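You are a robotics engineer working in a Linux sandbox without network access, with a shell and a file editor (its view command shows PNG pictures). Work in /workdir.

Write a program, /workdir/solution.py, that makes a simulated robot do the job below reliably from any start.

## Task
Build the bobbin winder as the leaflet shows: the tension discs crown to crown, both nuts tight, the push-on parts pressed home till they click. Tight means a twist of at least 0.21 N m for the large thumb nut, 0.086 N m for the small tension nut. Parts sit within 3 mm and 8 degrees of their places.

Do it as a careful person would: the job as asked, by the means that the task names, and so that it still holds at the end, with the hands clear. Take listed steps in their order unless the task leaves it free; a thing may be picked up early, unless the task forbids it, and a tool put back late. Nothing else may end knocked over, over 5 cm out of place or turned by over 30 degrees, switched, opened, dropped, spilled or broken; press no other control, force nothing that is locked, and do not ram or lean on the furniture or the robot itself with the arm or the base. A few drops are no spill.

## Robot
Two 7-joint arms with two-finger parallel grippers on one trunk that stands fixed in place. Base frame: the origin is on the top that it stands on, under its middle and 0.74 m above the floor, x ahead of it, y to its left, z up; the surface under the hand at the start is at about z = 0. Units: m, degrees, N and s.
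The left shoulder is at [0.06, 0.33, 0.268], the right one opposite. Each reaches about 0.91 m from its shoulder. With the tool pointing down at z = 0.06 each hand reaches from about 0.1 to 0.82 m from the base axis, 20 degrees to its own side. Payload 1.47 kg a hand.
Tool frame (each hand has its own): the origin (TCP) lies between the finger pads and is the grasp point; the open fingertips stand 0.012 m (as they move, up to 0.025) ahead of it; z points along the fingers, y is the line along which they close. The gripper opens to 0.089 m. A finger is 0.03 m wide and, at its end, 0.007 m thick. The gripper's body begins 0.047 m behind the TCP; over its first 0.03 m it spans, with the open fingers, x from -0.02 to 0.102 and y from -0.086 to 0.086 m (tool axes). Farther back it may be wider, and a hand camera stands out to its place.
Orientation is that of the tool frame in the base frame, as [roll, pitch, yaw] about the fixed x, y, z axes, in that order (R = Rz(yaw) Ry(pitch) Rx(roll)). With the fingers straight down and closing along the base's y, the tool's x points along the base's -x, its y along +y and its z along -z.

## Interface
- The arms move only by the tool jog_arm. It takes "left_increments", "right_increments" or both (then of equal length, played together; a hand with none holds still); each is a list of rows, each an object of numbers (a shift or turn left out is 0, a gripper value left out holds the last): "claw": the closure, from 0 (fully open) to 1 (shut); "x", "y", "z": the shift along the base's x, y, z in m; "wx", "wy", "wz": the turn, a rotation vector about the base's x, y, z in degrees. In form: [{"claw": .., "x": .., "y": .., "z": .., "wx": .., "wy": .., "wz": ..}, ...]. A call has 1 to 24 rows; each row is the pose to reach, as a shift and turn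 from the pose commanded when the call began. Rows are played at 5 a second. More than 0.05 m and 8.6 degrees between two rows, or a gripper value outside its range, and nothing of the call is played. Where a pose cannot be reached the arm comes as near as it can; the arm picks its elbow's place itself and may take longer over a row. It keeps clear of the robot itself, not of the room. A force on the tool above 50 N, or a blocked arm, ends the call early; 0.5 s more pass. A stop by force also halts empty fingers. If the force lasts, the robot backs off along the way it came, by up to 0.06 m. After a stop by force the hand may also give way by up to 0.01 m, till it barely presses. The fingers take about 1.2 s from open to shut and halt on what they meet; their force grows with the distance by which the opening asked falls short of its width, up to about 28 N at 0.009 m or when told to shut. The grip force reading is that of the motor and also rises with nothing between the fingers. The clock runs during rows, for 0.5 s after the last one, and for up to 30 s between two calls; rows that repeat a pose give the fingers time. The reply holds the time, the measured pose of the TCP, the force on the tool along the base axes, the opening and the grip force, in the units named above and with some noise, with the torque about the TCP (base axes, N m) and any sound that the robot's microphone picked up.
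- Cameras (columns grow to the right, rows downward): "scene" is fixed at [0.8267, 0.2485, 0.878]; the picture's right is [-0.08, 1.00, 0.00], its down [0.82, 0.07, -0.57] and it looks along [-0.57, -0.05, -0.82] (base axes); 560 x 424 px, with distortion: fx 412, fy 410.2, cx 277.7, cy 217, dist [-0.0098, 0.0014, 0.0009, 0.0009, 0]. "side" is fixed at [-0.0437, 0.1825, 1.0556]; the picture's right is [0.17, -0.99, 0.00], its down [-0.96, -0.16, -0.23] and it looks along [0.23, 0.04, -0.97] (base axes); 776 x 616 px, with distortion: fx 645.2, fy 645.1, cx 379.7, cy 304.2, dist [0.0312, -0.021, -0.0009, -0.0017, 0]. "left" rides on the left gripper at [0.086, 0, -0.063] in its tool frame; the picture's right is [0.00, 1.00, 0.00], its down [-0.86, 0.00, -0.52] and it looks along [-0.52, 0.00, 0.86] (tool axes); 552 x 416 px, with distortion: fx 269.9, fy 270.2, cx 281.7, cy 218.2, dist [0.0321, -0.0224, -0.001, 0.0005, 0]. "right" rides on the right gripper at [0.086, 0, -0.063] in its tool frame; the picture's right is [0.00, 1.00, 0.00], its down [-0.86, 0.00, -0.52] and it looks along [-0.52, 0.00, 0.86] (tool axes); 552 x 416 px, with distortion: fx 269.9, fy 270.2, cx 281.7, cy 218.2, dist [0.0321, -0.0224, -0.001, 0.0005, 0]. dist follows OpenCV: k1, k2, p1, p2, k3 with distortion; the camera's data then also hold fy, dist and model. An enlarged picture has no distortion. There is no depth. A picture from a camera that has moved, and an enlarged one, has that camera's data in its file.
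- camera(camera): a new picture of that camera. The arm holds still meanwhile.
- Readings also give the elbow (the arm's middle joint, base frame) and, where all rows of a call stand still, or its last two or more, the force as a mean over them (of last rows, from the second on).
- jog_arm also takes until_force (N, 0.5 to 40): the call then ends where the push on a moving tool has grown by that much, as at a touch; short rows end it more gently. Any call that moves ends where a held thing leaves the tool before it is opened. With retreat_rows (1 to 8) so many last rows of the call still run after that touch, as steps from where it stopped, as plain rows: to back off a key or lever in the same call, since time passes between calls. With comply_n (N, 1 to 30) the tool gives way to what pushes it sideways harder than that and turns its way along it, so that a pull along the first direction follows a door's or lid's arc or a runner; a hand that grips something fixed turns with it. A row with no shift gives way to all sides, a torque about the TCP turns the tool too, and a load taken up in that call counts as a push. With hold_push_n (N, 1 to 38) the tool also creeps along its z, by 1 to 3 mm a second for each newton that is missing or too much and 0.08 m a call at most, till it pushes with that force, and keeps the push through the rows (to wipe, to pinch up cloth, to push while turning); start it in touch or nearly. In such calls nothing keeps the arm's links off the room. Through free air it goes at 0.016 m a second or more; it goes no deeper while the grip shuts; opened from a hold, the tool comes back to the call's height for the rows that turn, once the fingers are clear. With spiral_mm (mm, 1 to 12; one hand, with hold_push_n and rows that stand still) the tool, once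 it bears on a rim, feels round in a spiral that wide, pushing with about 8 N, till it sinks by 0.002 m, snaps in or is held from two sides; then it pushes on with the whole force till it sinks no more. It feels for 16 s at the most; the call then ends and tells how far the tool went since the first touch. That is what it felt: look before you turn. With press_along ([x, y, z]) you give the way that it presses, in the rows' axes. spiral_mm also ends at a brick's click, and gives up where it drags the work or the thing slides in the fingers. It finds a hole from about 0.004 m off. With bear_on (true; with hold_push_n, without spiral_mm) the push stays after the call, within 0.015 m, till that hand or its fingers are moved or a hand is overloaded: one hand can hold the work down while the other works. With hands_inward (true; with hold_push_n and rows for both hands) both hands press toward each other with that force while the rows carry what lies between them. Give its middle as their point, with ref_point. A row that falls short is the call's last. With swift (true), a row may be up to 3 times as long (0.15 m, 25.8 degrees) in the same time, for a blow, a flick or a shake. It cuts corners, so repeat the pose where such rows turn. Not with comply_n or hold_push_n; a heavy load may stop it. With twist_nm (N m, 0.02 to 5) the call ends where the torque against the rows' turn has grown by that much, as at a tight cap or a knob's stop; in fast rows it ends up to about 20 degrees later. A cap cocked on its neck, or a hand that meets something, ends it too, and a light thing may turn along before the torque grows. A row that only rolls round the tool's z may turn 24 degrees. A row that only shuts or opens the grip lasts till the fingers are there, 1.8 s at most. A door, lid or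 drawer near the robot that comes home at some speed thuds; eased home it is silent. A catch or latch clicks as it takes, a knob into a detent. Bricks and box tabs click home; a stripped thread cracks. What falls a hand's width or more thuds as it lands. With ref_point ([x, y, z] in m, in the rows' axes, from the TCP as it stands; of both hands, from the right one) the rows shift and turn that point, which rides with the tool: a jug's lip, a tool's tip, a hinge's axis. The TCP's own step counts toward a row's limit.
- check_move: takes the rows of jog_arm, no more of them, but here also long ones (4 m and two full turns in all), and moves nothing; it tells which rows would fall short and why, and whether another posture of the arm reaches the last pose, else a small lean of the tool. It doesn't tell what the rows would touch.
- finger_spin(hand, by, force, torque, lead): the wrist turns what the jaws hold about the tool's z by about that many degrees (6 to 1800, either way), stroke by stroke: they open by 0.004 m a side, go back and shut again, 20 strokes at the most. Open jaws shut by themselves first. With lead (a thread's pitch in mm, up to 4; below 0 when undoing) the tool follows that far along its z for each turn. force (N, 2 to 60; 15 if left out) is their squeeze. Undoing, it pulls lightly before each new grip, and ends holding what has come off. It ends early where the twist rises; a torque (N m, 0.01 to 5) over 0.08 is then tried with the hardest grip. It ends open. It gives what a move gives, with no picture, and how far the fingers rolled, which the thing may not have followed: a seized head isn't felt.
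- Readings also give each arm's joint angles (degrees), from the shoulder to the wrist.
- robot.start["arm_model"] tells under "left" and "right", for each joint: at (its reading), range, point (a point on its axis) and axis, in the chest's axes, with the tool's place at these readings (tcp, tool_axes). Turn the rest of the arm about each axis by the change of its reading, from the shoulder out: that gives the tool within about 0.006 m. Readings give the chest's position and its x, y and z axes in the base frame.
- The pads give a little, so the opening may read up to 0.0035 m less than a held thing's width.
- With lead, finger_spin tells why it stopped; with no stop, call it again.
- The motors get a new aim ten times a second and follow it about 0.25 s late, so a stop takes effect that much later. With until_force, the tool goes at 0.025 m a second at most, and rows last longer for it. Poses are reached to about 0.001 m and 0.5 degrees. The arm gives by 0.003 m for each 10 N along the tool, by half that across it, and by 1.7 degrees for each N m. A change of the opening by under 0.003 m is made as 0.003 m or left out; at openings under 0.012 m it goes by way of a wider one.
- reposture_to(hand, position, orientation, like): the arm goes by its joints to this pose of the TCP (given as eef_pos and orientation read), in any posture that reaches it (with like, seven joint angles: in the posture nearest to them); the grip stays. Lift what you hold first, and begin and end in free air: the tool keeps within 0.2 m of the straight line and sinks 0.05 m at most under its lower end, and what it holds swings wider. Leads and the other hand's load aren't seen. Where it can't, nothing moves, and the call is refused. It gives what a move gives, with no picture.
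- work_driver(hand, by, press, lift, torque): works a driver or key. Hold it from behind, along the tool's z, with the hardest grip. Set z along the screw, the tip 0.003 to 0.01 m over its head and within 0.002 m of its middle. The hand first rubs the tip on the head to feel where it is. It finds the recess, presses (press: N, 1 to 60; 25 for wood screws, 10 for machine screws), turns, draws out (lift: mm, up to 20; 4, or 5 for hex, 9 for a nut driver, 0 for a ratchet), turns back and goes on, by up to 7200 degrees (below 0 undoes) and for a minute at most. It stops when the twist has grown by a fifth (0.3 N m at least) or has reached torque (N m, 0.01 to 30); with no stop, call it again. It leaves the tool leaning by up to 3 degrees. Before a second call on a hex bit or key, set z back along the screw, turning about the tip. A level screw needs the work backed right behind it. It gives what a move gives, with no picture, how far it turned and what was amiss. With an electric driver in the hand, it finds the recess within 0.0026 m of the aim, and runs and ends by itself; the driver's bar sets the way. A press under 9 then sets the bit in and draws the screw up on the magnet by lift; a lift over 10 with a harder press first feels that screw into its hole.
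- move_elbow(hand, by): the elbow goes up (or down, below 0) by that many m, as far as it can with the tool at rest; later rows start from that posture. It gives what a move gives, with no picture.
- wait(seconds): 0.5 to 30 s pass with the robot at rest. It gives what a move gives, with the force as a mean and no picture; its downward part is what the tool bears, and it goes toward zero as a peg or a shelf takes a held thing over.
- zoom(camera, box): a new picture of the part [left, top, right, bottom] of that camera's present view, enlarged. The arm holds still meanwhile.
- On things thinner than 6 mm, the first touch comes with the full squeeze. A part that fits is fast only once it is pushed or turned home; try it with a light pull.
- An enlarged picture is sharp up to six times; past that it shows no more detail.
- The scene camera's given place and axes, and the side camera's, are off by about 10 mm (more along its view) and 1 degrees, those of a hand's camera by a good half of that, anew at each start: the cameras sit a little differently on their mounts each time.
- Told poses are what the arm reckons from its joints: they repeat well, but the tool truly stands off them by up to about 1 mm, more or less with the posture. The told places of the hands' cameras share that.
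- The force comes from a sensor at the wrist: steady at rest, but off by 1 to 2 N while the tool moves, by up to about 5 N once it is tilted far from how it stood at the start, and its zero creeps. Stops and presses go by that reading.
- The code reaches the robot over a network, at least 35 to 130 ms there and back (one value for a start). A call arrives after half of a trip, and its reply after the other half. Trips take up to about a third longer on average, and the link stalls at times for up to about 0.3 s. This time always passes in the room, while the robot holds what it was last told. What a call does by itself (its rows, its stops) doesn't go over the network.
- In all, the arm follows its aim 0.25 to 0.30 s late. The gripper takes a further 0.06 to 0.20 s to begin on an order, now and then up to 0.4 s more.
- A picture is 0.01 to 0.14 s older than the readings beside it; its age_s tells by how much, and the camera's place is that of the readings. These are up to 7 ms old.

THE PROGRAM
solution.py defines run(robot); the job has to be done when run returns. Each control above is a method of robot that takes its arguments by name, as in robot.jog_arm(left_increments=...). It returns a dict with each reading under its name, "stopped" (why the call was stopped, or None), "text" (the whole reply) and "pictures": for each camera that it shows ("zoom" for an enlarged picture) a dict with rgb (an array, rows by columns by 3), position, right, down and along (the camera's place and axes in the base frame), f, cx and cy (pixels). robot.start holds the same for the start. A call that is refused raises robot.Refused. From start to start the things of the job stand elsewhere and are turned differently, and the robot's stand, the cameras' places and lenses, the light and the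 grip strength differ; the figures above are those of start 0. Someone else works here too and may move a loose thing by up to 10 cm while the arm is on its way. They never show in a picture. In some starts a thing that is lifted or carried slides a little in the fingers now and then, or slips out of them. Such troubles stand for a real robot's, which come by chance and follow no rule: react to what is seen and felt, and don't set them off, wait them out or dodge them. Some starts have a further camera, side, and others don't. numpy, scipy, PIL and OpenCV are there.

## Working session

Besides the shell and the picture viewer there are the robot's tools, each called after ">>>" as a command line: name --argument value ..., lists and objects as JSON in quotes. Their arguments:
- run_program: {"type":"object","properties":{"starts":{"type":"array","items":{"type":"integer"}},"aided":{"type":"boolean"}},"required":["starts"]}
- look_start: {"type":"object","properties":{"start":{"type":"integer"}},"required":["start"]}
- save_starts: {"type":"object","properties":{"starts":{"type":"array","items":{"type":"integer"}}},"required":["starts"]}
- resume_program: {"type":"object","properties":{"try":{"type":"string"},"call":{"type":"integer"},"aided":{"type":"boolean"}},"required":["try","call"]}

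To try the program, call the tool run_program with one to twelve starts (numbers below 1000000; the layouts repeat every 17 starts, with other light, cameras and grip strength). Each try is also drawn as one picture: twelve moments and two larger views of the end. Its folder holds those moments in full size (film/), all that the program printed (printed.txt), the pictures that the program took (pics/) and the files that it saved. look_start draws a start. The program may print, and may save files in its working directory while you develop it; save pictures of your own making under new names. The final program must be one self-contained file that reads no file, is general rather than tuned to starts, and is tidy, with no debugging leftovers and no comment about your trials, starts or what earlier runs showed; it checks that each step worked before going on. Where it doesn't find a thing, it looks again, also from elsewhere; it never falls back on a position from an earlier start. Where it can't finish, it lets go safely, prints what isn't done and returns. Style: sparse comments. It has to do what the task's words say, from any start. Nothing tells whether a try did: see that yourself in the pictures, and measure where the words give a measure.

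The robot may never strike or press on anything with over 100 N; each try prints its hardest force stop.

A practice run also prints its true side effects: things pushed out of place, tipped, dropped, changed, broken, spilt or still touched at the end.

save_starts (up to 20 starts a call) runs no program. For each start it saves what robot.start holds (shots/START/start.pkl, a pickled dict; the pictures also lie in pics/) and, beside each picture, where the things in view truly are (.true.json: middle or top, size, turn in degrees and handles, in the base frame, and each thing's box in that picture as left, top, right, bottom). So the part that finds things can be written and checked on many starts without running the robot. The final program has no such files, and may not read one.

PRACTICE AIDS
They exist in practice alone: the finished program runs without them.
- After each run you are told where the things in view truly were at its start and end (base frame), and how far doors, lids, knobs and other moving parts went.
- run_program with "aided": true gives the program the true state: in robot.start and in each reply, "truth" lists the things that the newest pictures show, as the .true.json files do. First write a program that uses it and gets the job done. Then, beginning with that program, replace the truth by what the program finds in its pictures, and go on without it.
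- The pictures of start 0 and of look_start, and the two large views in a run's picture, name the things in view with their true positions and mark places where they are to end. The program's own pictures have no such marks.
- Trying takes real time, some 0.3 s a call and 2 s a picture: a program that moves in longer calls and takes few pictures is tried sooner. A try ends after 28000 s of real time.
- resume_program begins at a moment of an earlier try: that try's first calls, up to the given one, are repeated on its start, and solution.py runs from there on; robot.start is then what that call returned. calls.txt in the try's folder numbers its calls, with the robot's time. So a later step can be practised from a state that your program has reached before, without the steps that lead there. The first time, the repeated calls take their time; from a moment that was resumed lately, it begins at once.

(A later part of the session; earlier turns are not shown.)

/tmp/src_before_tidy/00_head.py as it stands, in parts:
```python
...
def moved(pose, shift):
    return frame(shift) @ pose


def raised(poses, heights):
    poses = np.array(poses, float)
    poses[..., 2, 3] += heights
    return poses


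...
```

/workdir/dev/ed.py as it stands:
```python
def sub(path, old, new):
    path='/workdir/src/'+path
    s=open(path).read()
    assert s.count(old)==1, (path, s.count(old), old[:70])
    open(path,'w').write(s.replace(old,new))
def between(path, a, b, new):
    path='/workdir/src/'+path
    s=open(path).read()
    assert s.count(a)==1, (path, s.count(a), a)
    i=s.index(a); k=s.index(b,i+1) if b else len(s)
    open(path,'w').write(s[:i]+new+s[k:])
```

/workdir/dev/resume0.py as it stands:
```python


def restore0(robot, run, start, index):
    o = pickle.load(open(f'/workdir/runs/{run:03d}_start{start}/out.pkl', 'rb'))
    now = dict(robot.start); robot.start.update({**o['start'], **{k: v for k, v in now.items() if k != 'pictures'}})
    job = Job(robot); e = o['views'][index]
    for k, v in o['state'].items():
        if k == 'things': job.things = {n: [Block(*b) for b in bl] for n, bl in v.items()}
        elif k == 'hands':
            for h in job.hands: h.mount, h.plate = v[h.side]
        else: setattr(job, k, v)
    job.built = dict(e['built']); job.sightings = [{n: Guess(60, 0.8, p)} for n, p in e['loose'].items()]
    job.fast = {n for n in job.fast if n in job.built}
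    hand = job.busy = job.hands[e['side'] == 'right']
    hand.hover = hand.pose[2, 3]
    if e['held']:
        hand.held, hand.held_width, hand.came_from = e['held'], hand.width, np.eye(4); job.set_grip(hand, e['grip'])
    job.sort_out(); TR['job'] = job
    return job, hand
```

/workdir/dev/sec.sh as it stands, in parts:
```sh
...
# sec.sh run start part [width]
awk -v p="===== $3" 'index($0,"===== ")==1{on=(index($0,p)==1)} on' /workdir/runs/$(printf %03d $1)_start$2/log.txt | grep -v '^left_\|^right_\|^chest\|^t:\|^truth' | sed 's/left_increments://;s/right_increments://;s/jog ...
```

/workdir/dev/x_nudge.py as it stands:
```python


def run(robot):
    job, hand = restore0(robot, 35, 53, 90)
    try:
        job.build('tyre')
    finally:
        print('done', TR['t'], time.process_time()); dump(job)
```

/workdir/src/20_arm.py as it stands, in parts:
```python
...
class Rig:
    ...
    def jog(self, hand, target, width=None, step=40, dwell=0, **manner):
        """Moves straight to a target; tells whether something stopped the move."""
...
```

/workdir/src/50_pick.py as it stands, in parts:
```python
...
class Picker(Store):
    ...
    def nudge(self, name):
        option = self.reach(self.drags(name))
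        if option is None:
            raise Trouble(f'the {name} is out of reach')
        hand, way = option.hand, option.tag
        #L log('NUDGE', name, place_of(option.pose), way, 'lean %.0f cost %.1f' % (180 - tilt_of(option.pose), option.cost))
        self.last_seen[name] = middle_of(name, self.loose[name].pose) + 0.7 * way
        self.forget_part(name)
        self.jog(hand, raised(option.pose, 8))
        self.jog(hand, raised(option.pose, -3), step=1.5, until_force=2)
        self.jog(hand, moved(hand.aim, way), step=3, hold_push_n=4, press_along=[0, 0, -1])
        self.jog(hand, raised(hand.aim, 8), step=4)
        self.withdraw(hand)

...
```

```bash
cd /workdir; grep -v "ease h" runs/036_start53/log.txt | grep "NUDGE\|PICK\|seen.*tyre\|hold_push\|MISHAP\|until_force:2\|EASED\|REARR\|CHECK" | sed 's/left_increments://;s/right_increments://;s/  */ /g' | cut -c1-260
```

```text
 seen [124. 259. 4.] [('tyre', 153, np.float64(0.94), 0, [124.2, 259.0, 4.0])]
NUDGE tyre [131.36 246.58 29.15] [ 20. -34.64 0. ] lean 50 cost 9.4
 [253.1] jog_arm 8r:z=-11.00 until_force:2 -> [131.5 246.9 28.5] w0.0 F [0.7 0.4 0. ] stopped in row 8 (left hand): the force on the tool changed by as much as was asked; the c | 
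 [256.5] jog_arm 14r:x=20.00 y=-34.64 hold_push_n:4 press_along:[0, 0, -1] -> [151.3 212.1 20.5] w0.0 F [0.4 0.4 0.4] | 
 seen [130. 263. 8.] [('tyre', 144, np.float64(0.89), 0, [125.2, 255.6, 4.0])]
NUDGE tyre [132.33 243.18 29.15] [ 20. -34.64 0. ] lean 50 cost 6.8
 [274.9] jog_arm 8r:z=-11.00 until_force:2 -> [132.6 242.7 28.5] w0.0 F [1. 0. 0.4] stopped in row 8 (left hand): the force on the tool changed by as much as was asked; the c | 
 [278.4] jog_arm 14r:x=20.00 y=-34.64 hold_push_n:4 press_along:[0, 0, -1] -> [152.2 208.6 24.2] w0.0 F [ 0.6 0.4 -0.1] | 
 seen [136. 252. 8.] [('tyre', 138, np.float64(0.87), 0, [131.9, 244.5, 4.0])]
NUDGE tyre [139.05 232.06 29.15] [ 20. -34.64 0. ] lean 50 cost 5.2
 [296.5] jog_arm 8r:z=-11.00 until_force:2 -> [139.3 231.9 28.6] w0.0 F [ 1.1 -0.5 1. ] stopped in row 8 (left hand): the force on the tool changed by as much as was asked; the c | 
 [299.9] jog_arm 14r:x=20.00 y=-34.64 hold_push_n:4 press_along:[0, 0, -1] -> [158. 199.3 20.5] w0.0 F [-0.3 3.7 5.6] | 
 seen [137. 252. 8.] [('tyre', 142, np.float64(0.89), 0, [131.9, 244.4, 4.0])]
NUDGE tyre [142.03 234.29 29.15] [ 28.28 -28.28 0. ] lean 50 cost 4.9
 [317.6] jog_arm 8r:z=-11.00 until_force:2 -> [142.7 234.2 28.5] w0.0 F [0.8 0.3 0.1] stopped in row 8 (left hand): the force on the tool changed by as much as was asked; the c | 
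 [321.0] jog_arm 14r:x=28.28 y=-28.28 hold_push_n:4 press_along:[0, 0, -1] -> [168.9 207.4 20.5] w0.0 F [-1.4 1.9 3.5] | 
PRINT MISHAP 323.0 the tyre is out of reach
 seen [135. 252. 8.] [('tyre', 139, np.float64(0.87), 0, [131.7, 244.3, 4.0])]
 seen [132. 244. 4.] [('tyre', 134, np.float64(0.86), 0, [132.3, 244.7, 4.0])]
 seen [132. 245. 4.] [('tyre', 126, np.float64(0.82), 0, [132.5, 245.4, 4.0])]
PICK tyre right cost 31.4 lean 0 off [0.15 0.71 0. ] [ 0. -0. -0.] grip [-9. 0. 26.07]
NUDGE tyre [142.58 235.25 29.15] [ 28.28 -28.28 0. ] lean 50 cost 5.0
 [356.3] jog_arm 8r:z=-11.00 until_force:2 -> [142.8 235. 28.3] w0.0 F [0.9 0.6 0.3] stopped in row 8 (left hand): the force on the tool changed by as much as was asked; the c | 
 [359.7] jog_arm 14r:x=28.28 y=-28.28 hold_push_n:4 press_along:[0, 0, -1] -> [170.8 207.7 21.4] w0.0 F [ 0.5 0.3 -0.1] | 
 seen [139. 250. 8.] [('tyre', 142, np.float64(0.89), 0, [134.2, 241.7, 4.0])]
 seen [134. 242. 4.] [('tyre', 128, np.float64(0.83), 0, [134.9, 242.5, 4.0])]
PICK tyre right cost 26.1 lean 0 off [0.73 0.81 0. ] [ 0. -0. -0.] grip [-9. 0. 26.07]
EASED tyre h -2.32 way 19.9 lift 0.0 snaps 0
CHECK tyre [-0.07 0.01 1.35 0.24 -0.04 -0. ] 0.92
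CHECK tyre [ 0. -0.03 0.13 0.35 -0.04 -0. ] 0.95
```

```bash
cd /workdir/dev; cat > /tmp/e.py <<'EOF'
from ed import *
f='50_pick.py'
sub(f,'''        self.jog(hand, raised(option.pose, -3), step=1.5, until_force=2)
        self.jog(hand, moved(hand.aim, way), step=3, hold_push_n=4, press_along=[0, 0, -1])
        self.jog(hand, raised(hand.aim, 8), step=4)
''','''        self.jog(hand, option.pose, step=1.5, until_force=3)
        self.jog(hand, hand.aim, dwell=10, hold_push_n=5, press_along=[0, 0, -1])
        self.jog(hand, moved(hand.aim, way), step=3, hold_push_n=5, press_along=[0, 0, -1])
        self.jog(hand, raised(hand.aim, 12), step=4)
''')
EOF
PYTHONPATH=. python3 /tmp/e.py; cd ..; ./build.sh dev/trace.py dev/resume0.py dev/x_nudge.py
```

```text
2296 solution.py
```

>>> resume_program --try "035_start53" --call 236

```text
start 53: the program ran to its end; ended at 346 s after 95 calls; force stops 0; side effects: none; picture: runs/037_start53/film.png
truly, at the start (base frame, m): axle bush middle [0.324, 0.274, 0.012], turned -140.0 degrees; drive wheel middle [0.463, 0.489, 0.013], turned 48.0 degrees; flat washer middle [0.17, 0.057, 0.021], turned -135.0 degrees; bobbin spindle middle [0.397, 0.308, 0.018], turned -60.0 degrees; steel bobbin middle [0.445, 0.179, 0.006], turned 146.0 degrees; tension disc middle [0.131, 0.018, 0.022], turned -135.0 degrees; tension disc middle [0.092, -0.021, 0.022], turned -135.0 degrees; tension spring middle [0.166, -0.01, 0.019], turned -153.0 degrees; felt pad middle [0.209, 0.018, 0.022], turned -135.0 degrees; mint thread spool middle [0.106, 0.188, 0.028], turned -52.0 degrees; large thumb nut middle [0.259, 0.266, 0.008], turned 44.0 degrees; crank knob middle [0.458, 0.26, 0.01], turned -78.0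 degrees; rubber tyre middle [0.131, -0.06, 0.024], turned -135.0 degrees; small tension nut middle [0.558, 0.156, 0.006], turned -51.0 degrees; guide post middle [0.052, -0.124, 0.007], turned 85.0 degrees; spool pin middle [0.247, -0.021, 0.047], turned -135.0 degrees
truly, at the end (base frame, m): axle bush middle [0.378, 0.216, 0.03], turned -147.0 degrees; drive wheel middle [0.463, 0.489, 0.013], turned 48.0 degrees; flat washer middle [0.17, 0.057, 0.021], turned -135.0 degrees; bobbin spindle middle [0.329, 0.167, 0.034], turned -92.0 degrees; steel bobbin middle [0.445, 0.179, 0.006], turned 146.0 degrees; tension disc middle [0.131, 0.018, 0.022], turned -135.0 degrees; tension disc middle [0.092, -0.021, 0.022], turned -135.0 degrees; tension spring middle [0.166, -0.01, 0.019], turned -153.0 degrees; felt pad middle [0.209, 0.018, 0.022], turned -135.0 degrees; mint thread spool middle [0.105, 0.188, 0.028], turned -50.0 degrees; large thumb nut middle [0.259, 0.266, 0.008], turned 44.0 degrees; crank knob middle [0.458, 0.26, 0.01], turned -78.0 degrees; rubber tyre middle [0.329, 0.167, 0.022], turned -119.0 degrees; small tension nut middle [0.558, 0.156, 0.006], turned -51.0 degrees; guide post middle [0.052, -0.124, 0.007], turned 85.0 degrees; spool pin middle [0.247, -0.021, 0.047], turned -135.0 degrees
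done 346.3 9.31803984
```

```bash
cd /workdir; grep -v "ease h" runs/037_start53/log.txt | grep "NUDGE\|PICK\|seen.*tyre\|hold_push\|MISHAP\|until_force:2\|EASED\|REARR\|CHECK" | sed 's/left_increments://;s/right_increments://;s/  */ /g' | cut -c1-200
```

```text
 seen [124. 259. 4.] [('tyre', 150, np.float64(0.93), 0, [124.2, 259.0, 4.0])]
NUDGE tyre [131.33 246.61 29.15] [ 20. -34.64 0. ] lean 50 cost 9.4
 [255.1] jog_arm 11r: hold_push_n:5 press_along:[0, 0, -1] -> [131.7 246.8 28.4] w0.0 F [0.4 0.9 4. ] | 
 [258.5] jog_arm 14r:x=20.00 y=-34.64 hold_push_n:5 press_along:[0, 0, -1] -> [150.2 214.2 28.4] w0.0 F [-0.3 3.4 4.9] | 
 seen [145. 234. 8.] [('tyre', 147, np.float64(0.91), 0, [142.7, 225.2, 4.0]), ('lower disc', 31, np.float64(0.48), 0, [138.8, 224.9, 1.5])]
 seen [143. 225. 4.] [('tyre', 125, np.float64(0.82), 0, [143.1, 226.0, 4.0])]
PICK tyre right cost 12.0 lean 0 off [0.41 0.8 0. ] [ 0. -0. -0.] grip [ 0. -0. 26.07]
EASED tyre h -2.54 way 19.9 lift 0.0 snaps 0
CHECK tyre [0.07 0.14 1.32 0.33 0.33 0. ] 0.91
CHECK tyre [ 0.01 -0.01 0.08 0.32 0.21 0. ] 0.91
```

```bash
cd /workdir; ls; ls src dev; cat build.sh; wc -l src/*.py
```

```text
build.sh
dev
kin0.py
lib0.py
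pics
runs
sheet.py
shots
solution.py
src
src_v1
start0
v
dev:
armfit.py
ba.py
ba0.pkl
ba2.pkl
ba2.py
data
easestats.py
ed.py
fitk.py
load.py
mast.py
meas.py
mkdata.py
parts_meas.py
plates.pkl
rec0.pkl
rec1.pkl
rect.py
resume0.py
rv.py
sec.sh
show.py
show_scan.py
sol_024.py
sol_cur.py
summ.py
t1.py
t_arm.py
t_arm2.py
t_board.py
t_board2.py
t_c.py
t_c2.py
t_cal.py
t_cal2.py
t_chk.py
t_conf.py
t_crops.py
t_disc.py
t_down.py
t_drop.py
t_f.py
t_g2.py
t_gap.py
t_gp.py
t_grip.py
t_home.py
t_home2.py
t_k.py
t_lay.py
t_n.py
t_park.py
t_pin.py
t_pin2.py
t_plan.py
t_plan2.py
t_plate.py
t_rec.py
t_rec2.py
t_ring.py
t_s.py
t_seeds.py
t_slab.py
t_stage.py
t_tint.py
t_tip.py
t_tip2.py
t_tip3.py
t_w.py
t_x.py
trace.py
x_e1.py
x_e2.py
x_e3.py
x_grip.py
x_job.py
x_nudge.py
x_pose.py
x_roll.py
x_survey.py

src:
00_head.py
10_vision.py
20_arm.py
30_kit.py
40_find.py
45_parts.py
50_pick.py
60_job.py
#!/bin/bash
# build.sh [extra dev files...]; with extras the #L lines become code, without they are stripped (final build)
cd /workdir
if [ $# -gt 0 ]; then cat src/[0-9]*.py "$@" | sed 's/#L //' > solution.py; else cat src/[0-9]*.py | grep -v '#L ' > solution.py; fi
python3 -m py_compile solution.py && wc -l solution.py; rm -rf __pycache__
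    90 src/00_head.py
   344 src/10_vision.py
   460 src/20_arm.py
   130 src/30_kit.py
   184 src/40_find.py
   301 src/45_parts.py
   304 src/50_pick.py
   397 src/60_job.py
  2210 total
```

```bash
cd /workdir; cat src/60_job.py
```

```text
# ---------------------------------------------------------------- building

def common_shift(view, bodies, hiding):
    """How far from their reckoned places the picture shows these bodies, all together."""
    x = fit(lambda x: [(view, solid, moved(pose, x)) for solid, pose in bodies], np.zeros(3), [1, 1, 0.4],
            [2, 1.2, 0.7, 0.5], hiding)
    #L log('   common shift', x)
    return x


class Job(Picker):
    """Puts the parts on, one after the other."""

    def __init__(self, robot):
        super().__init__(robot)
        self.fast, self.misses, self.turns = set(), 0, 0

    def host_of(self, name):
        """The body that a part goes onto, with its pose on the plate."""
        host = PARTS[name].host
        if host == 'crank pin':
            return CRANK_PIN, crank_of(self.built['wheel'])
        if host in FIXTURES:
            return FIXTURES[host], on_plate(np.eye(4), host)
        return PARTS[host].solid, self.built[host]

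    def home(self, name):
        """A part's place on the plate."""
        return self.host_of(name)[1] @ frame(PARTS[name].seat * Z)

    def assembly(self, hand):
        parts = [body for name, pose in self.built.items() for body in bodies_of(name, hand.plate @ pose)]
        return plate_bodies(hand.plate) + parts

    def detour(self, name):
        """How far aside a part has to come down: an arm's foot may overhang the place of the wheel's rim."""
        axle = place_of(on_plate(self.plate, 'axle'))
        away = min(((axle - hand.foot - place_of(BULGE.pose)) * [1, 1, 0] for hand in self.hands), key=norm)
        overlap = BULGE.rounding + WHEEL.radius - norm(away)
        return unit(away) * min(overlap + 1, 3.7) * (name == 'wheel' and overlap > 0)

    def goal_of(self, name):
        part, home = PARTS[name], moved(self.plate @ self.home(name), self.detour(name))
        rise = max(part.way + 28 + 35 * self.detour(name).any(), CARRY_HEIGHT - home[2, 3])
        lifts = (0,) if name in NUTS else np.arange(0, min(part.way - 4, 37), 2)
        return Goal(home[None] if name == 'wheel' else spun(home), rise, lifts, () if name in NUTS else LEANS)

    def measure_home(self, hand, name):
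        """Sees where the part in the hand has to go: by its host, or else by all that stands round it."""
        part, home, (solid, host) = PARTS[name], hand.plate @ self.home(name), self.host_of(name)
        host, tip = hand.plate @ host, apply(home, (part.way - 6 * (solid is not HOLE)) * Z)
        view = self.zoom(hand, tip, 34)
        held = bodies_of(name, view.tool @ hand.grip)
        others = [body for body in self.assembly(hand) if not np.allclose(body[1], host)] + held
        may_lean = part.host == 'spool pin'
        solid, reach = (PIN_TIP, 6) if may_lean else (solid, 3)

        def host_at(x):
            if may_lean:
                return shifted(host, np.r_[0, 0, 0, np.degrees([-x[1], x[0], 0]) / solid.height])
            return moved(host, (*x, 0))

        def merit(x, slack=0.25):
            return view.support(solid, host_at(x), others, slack)[0] - 0.09 * norm(x) / reach

        starts = sorted(np.mgrid[-reach:reach + 1.0, -reach:reach + 1.0].reshape(2, -1).T, key=lambda x: -merit(x, 0.7))
        x = max((fit(lambda x: [(view, solid, host_at(x))], start, [1.5, 1.5], [1.2, 0.7, 0.4, 0.3], others)
                 for start in (*starts[:5], np.zeros(2))), key=merit)
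        share, length = view.support(solid, host_at(x), others)
        #L log('HOME', name, x, '%.2f %.0f' % (share, length))
        if share > 0.45 and length > 12:
            if may_lean:
                self.built[part.host] = inverse(hand.plate) @ host_at(x)
            return host_at(x) @ inverse(host) @ home
        return moved(home, common_shift(self.zoom(hand, tip, 140), self.assembly(hand), held))

    def tool_for(self, hand, pose):
        """The tool's pose that brings the held part to a pose with the least turn."""
        now = hand.aim @ hand.grip
        if hand.held != 'wheel':
            pose = frame(place_of(pose), np.degrees(np.cross(axis_of(now), axis_of(pose)))) @ moved(now, -place_of(now))
        return pose @ inverse(hand.grip)

    def carry(self, hand, name):
        """Brings the held part over its host; returns how far above its seat the fingers have to let it go."""
        for _ in range(3):
            option = self.reach(self.place_options(hand, name, hand.grip, hand.held_width, self.goal_of(name)))
            if option is None:
                break
            if not self.measure_grip(hand):
                return option.tag[1]
        self.set_down(hand)
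        raise Trouble(f'the {name} cannot be put on as it was held')

    def put_on(self, hand, name):
        lift, way, snaps = self.carry(hand, name), PARTS[name].way, self.snaps
        aside = apply(frame(turn=137 * self.misses * Z), 1.1 * bool(self.misses) * X)
        home = moved(self.measure_home(hand, name), aside)
        target, detour = self.tool_for(hand, home), self.detour(name)

        def limit(height):
            if name in (*NUTS, 'knob'):
                return 7
            if height > way - 1.2:
                return 9
            return 38 if name in PUSH_ON else 5 if height < 1.5 else 36 if name in SNUG else 12

        floor = way - 4 if name in NUTS else lift if lift else -14 if name == 'spool pin' else -2.5
        if detour.any():
            self.jog(hand, moved(target, detour + 44 * Z), step=15)
            self.ease(hand, moved(target, detour), moved(home, detour), 8, lambda height: 5, 0, 32)
        else:
            self.jog(hand, moved(target, (way + 6) * axis_of(home)))
        height = self.ease(hand, target, home, floor, limit, 3, way - 3)
        #L log('EASED', name, 'h %.2f' % height, 'way', way, 'lift', lift, 'snaps', self.snaps - snaps)
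        if height > way - (0.7 if name in NUTS else 3) and self.snaps == snaps:
            self.misses += 1
            if self.misses % 3 == 0:
                self.withdraw(hand)
                self.set_down(hand)
            raise Trouble(f'the {name} would not go on')
        self.built[name] = self.home(name)
        if self.snaps > snaps:
            self.fast.add(name)
        if name in NUTS:
            self.screw_down(hand, name)
        self.let_go(hand, hand.width)
        self.sort_out()

    def screw_down(self, hand, name):
        """Spins a nut down its thread, then turns it on with the hardest grip while feeling the twist."""
        pitch, least = NUTS[name]
        hand.empty()
        for _ in range(5):
            reply = self.call('finger_spin', hand=hand.side, by=1800, force=15, torque=1.3 * least, lead=pitch)
            hand.aim = hand.pose
            if reply['stopped'] or hand.pose[2, 3] < self.tool_height(hand, name, 0) - 3:
                break
        if 'no room' in (reply['stopped'] or ''):
            self.spin_in_short_strokes(hand, name)
        elif not self.can_jog(hand, hand.aim @ frame(turn=45 * Z)):
            self.jog(hand, self.roll_limit(hand, -1))
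        self.call('wait', seconds=1)
        rest, twists = hand.torque[2], [0]
        self.jog(hand, hand.aim, 0, dwell=2)
        while len(twists) < 20 and max(twists) < 1.45 * least:
            self.jog(hand, hand.aim @ frame(turn=2.2 * Z), dwell=2)
            twists.append(hand.torque[2] - rest)
        #L log('TWISTS', name, np.array(twists), 'over seat %.1f' % (hand.pose[2, 3] - self.tool_height(hand, name, 0)))
        if max(twists) > 1.2 * least:
            self.fast.add(name)

    def roll_limit(self, hand, sense):
        """How far one way, up to 45 degrees, the hand can roll about its own axis."""
        turns = (turn for turn in range(48, 3, -3) if self.can_jog(hand, hand.aim @ frame(turn=sense * turn * Z)))
        return hand.aim @ frame(turn=sense * (next(turns, 3) - 3) * Z)

    def spin_in_short_strokes(self, hand, name):
        """Turns a nut down where the wrist has little room to roll."""
        (pitch, least), width = NUTS[name], PARTS[name].holds[0].width + 6
        self.set_jaws(hand, width)
        self.jog(hand, raised(hand.aim, self.tool_height(hand, name, 1) - hand.aim[2, 3]), step=4, until_force=4)
        start, end = self.roll_limit(hand, -1), self.roll_limit(hand, 1)
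        stroke = norm(turn_between(start, end))
        self.jog(hand, start)
        for _ in range(int(360 * PARTS[name].way / pitch / stroke) if stroke > 12 else 0):
            self.set_jaws(hand, 0)
            tight = self.jog(hand, end, twist_nm=least)
            self.set_jaws(hand, width)
            self.jog(hand, start)
            if tight:
                break

    def tool_height(self, hand, name, gap):
        """The height of a hand that holds a part from above, this far over its seat."""
        hold = PARTS[name].holds[0]
        return (hand.plate @ self.home(name))[2, 3] + gap + hold.height - hold.depth + tip_reach(hold.width)

    def stand_over(self, name, tips, width, rise, yaws=YAWS):
        """Brings a hand over a part on its host; returns it and the pose with its tips that far above the seat."""
        options = []
        for hand in self.ready_hands():
            at = apply(hand.plate @ self.home(name), tips * Z) + tip_reach(width) * Z
            options += self.options(hand, [moved(downward(yaw), at) for yaw in yaws], width, rise,
                                    hand is not self.busy, near=(name, PARTS[name].host), held=('unseen',))
        option = self.reach(options)
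        if option is None:
            raise Trouble(f'no hand gets over the {name}')
        return option.hand, option.pose

    def press(self, name, gap):
        """Presses a part home from above with the fingertips."""
        solid, snaps = PARTS[name].solid, self.snaps
        bore = solid.outline[:, 0].min()
        width = bore + min(bore + 2, solid.radius - 2) if bore else 0

        def limit(height):
            return 40 if name in PUSH_ON else 36 if height > 1.5 else 8

        hand, target = self.stand_over(name, solid.height, width, gap + 45)
        self.jog(hand, raised(target, gap + 7))
        tips = frame(apply(target, tip_reach(hand.width) * Z))
        self.ease(hand, target, tips, -6, limit, 0, gap + 2)
        #L log('PRESSED', name, 'h %.2f' % (hand.pose - target)[2, 3], 'snaps', self.snaps - snaps)
        if self.snaps > snaps:
            self.fast.add(name)
        self.withdraw(hand)
        self.set_jaws(hand, 2 * solid.radius + 10)

    def screw_again(self, name, gap):
        hold = PARTS[name].holds[0]
        hand, target = self.stand_over(name, gap + hold.height - hold.depth, hold.width + 8, 45)
        if self.jog(hand, target, step=4, until_force=4):
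            raise Trouble(f'the fingers do not get round the {name}')
        self.screw_down(hand, name)
        self.let_go(hand, hand.width)

    def seen_on_host(self, hand, view, name):
        """The pose on its host that suits a picture of the part best, as a change from its place, and how well."""
        part, home = PARTS[name], hand.plate @ self.home(name)
        others = [(solid, pose) for solid, pose in self.assembly(hand) if solid is not part.solid]
        shift = common_shift(view, others, [(part.solid, home)])
        home, others = moved(home, shift), [(solid, moved(pose, shift)) for solid, pose in others]

        def share(x, slack=0.6):
            return view.support(part.solid, shifted(home, np.array(x, float)), others, slack)[0]

        def fitted(starts):
            x = fit(lambda x: [(view, part.solid, shifted(home, x))], max(starts, key=share), [0.4, 0.4, 1, 3, 3, 1],
                    [1.2, 0.7, 0.4], others)
            return x, share(x, 0.25)

        tilts = np.arange(-6, 6.1, 1.2) if name == 'spool pin' else [0]
        x, score = fitted([(0, 0, z, a, b, 0) for z in (0, 1) for a in tilts for b in tilts])
        if score < 0.6:
            tilts = (-12, 0, 12) if part.solid.height < part.solid.radius else [0]
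            higher = fitted([(*z * axis_of(home), a, b, 0) for z in np.arange(1, part.way + 2)
                             for a in tilts for b in tilts])
            x, score = higher if higher[1] > score + 0.12 else (x, score)
        #L log('CHECK', name, x, '%.2f' % score)
        return x, score

    def check_seat(self, name):
        """Sees how far a part stands above its seat, from other sides if need be."""
        part, hand, crowding = PARTS[name], self.busy, 0
        span, way = 22 + 1.1 * size_of(name), part.way
        middle = middle_of(name, self.plate @ self.home(name))
        near = norm((place_of(hand.pose) - middle)[:2]) < 40 and hand.pose[2, 3] < middle[2] + 150
        for count in range(0 if near else 1, 4):
            if count == 0:
                view = self.zoom(hand, middle, span)
            else:
                hand, view = self.look(self.ready_hands(), middle + way / 2 * Z, 150 + way, span + way,
                                       yaw_costs=crowding, skip=(name, part.host))
                if view is None:
                    break
            crowding = crowding + 5 * np.cos(np.radians(YAWS - heading(view.eye - middle)) / 2) ** 4
            x, score = self.seen_on_host(hand, view, name)
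            if score > 0.5:
                if name == 'spool pin':
                    leaning = shifted(hand.plate @ self.home(name), x * [0, 0, 0, 1, 1, 0])
                    self.built[name] = inverse(hand.plate) @ leaning
                return x[2]
        del self.built[name]
        self.fast.discard(name)
        self.last_seen[name] = middle
        self.sort_out()
        raise Trouble(f'the {name} is not in its place')

    def secure(self, name):
        """Tells whether a part is home and fast, and works at it if it is not."""
        gap = self.check_seat(name)
        proud = gap > 2.4 and name != 'felt'  # the spool takes the felt down with it
        if proud or name in (*PUSH_ON, *NUTS) and name not in self.fast:
            (self.screw_again if name in NUTS else self.press)(name, gap)
        elif name == 'knob' and abs(heading(self.built['wheel'][:, 0])) > 2.5 + self.turns / 2:
            self.turn_wheel()
        else:
            return True
        return False

    def find_crank(self):
        """Sees how the wheel stands, by its crank pin or by the knob on that."""
        centre = apply(self.plate @ self.built['wheel'], 20 * Z)
        toward = heading(self.plate[:3, :3] @ self.built['wheel'][:3, 0])
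        hand, view = self.look(self.ready_hands(), centre, 200, 140, skip=('axle', *self.built),
                               yaw_costs=self.random.uniform(0, 1.5, len(YAWS)) - np.cos(np.radians(YAWS - toward)))
        if view is None:
            raise Trouble('the wheel cannot be seen')
        wheel = hand.plate @ self.built['wheel']
        others = [body for body in self.assembly(hand) if body[0] not in (WHEEL, CRANK_PIN, KNOB)]
        wheel = shifted(wheel, fit(lambda x: [(view, WHEEL, shifted(wheel, x))], np.zeros(6), [1, 1, 0.5, 2, 2, 0.1],
                                   [2.5, 1.5, 0.7, 0.4], others))
        bare, capped = find_on_crank(view, wheel, CRANK_PIN), find_on_crank(view, wheel, KNOB, (0, 3, 6, 9, 12))
        score, wheel = max(bare, capped, key=lambda found: found[0])
        #L log('WHEEL', place_of(inverse(hand.plate) @ wheel), 'tilt %.1f bare %.2f capped %.2f angle %.1f' % (tilt_of(wheel), bare[0], capped[0], heading((inverse(hand.plate) @ wheel)[:, 0])))
        if score > 10:
            self.built['wheel'] = inverse(moved(hand.plate, common_shift(view, others, [(WHEEL, wheel)]))) @ wheel
            if capped[0] > bare[0]:
                self.built['knob'] = self.home('knob')
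                self.forget(middle_of('knob', self.pose_of('knob')), 14)
        self.sort_out()

    def turn_wheel(self):
        """Leads the knob between the open jaws toward the spindle, where the leaflet shows it."""
        self.turns += 1
        angle, slack = heading(self.built['wheel'][:, 0]), 3
        yaws = heading(self.plate[:, 0]) + angle + np.array([0, 180])
        hand, target = self.stand_over('knob', 25, 2 * (KNOB.radius + slack), 35, yaws)
        axle = place_of(hand.plate @ self.built['wheel'])
        turn = -np.clip(angle, -40, 40) - np.sign(angle) * np.degrees((slack + 2.3) / CRANK_RADIUS)
        if not self.jog(hand, target, step=4, until_force=4):
            self.jog(hand, frame(axle, turn * Z) @ frame(-axle) @ target, step=3, dwell=1, until_force=25)
        self.let_go(hand, hand.width)

    def take_off(self, name):
        """Lifts a part off its host again and puts it on the bench."""
        hold = PARTS[name].holds[0]
        if name in self.built:
            hand, target = self.stand_over(name, hold.height - hold.depth, hold.width + 11, PARTS[name].way + 28)
            try:
                self.grasp(hand, name, hand.plate @ self.built.pop(name), hold, target)
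            except Trouble:
                self.back_off(name)
                self.built[name] = self.home(name)
                self.check_seat(name)
                raise
        if self.busy.held:
            self.set_down(self.busy)

    def back_off(self, name):
        """Clears the hand after a mishap; a part that was lost over its host may have fallen onto it."""
        hand = self.busy
        if hand.held:
            return self.withdraw(hand)
        self.let_go(hand, max(hand.width, PARTS[name].holds[-1].width + 3))

    def build(self, name):
        """Keeps at a part till it is seen to be home."""
        self.misses, self.things['met'], trouble = 0, [], f'the {name} does not come home'
        for _ in range(16):
            try:
                if name == 'knob' and not self.busy.held:
                    self.find_crank()
                if name in self.built:
                    if self.secure(name):
                        return
                    continue
                if not self.busy.held:
                    self.fetch(name, self.goal_of(name))
                try:
                    self.put_on(self.busy, name)
                except Trouble:
                    astray = self.last_seen[name] - place_of(self.plate @ self.home(name))
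                    if not self.busy.held and norm(astray[:2]) < 25:
                        self.built[name] = self.home(name)
                    raise
            except Trouble as mishap:
                trouble = str(mishap)
                #L print('MISHAP', TR['t'], trouble)
                self.back_off(name)
        raise Impasse(trouble)

    def leave(self):
        """Puts down whatever is still held and takes the hands up."""
        for hand in self.hands:
            if hand.held:
                self.withdraw(hand)
                self.set_down(hand)
        if self.built:
            self.look([self.busy], apply(self.plate, 30 * Z), 340, 260, skip=PARTS)


def run(robot):
    job, todo = Job(robot), list(PARTS)
    #L TR['job'] = job
    try:
        job.survey()
        #L log('LOOSE', {n: round(g.score) for n, g in job.loose.items()})
        while todo:
            #L TR['tag'] = todo[0]; log('=====', todo[0], TR['t'], time.process_time())
            if job.detour(todo[0]).any():
                print("On its bush the wheel cannot pass the arm's foot, so the bush comes off and goes in after it.")
                todo.insert(1, 'bush')
                retried(job.take_off, 'bush')
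            job.build(todo[0])
            del todo[0]
        print('The bobbin winder is built.')
    except Exception as reason:
        #L log('PRINT TRACE', __import__('traceback').format_exc())
        print(f'Stopped: {reason}. Not done:', ', '.join(todo))
    try:
        job.leave()
    except (Trouble, Impasse) as reason:
        print(f'The hands could not be cleared: {reason}.')
```

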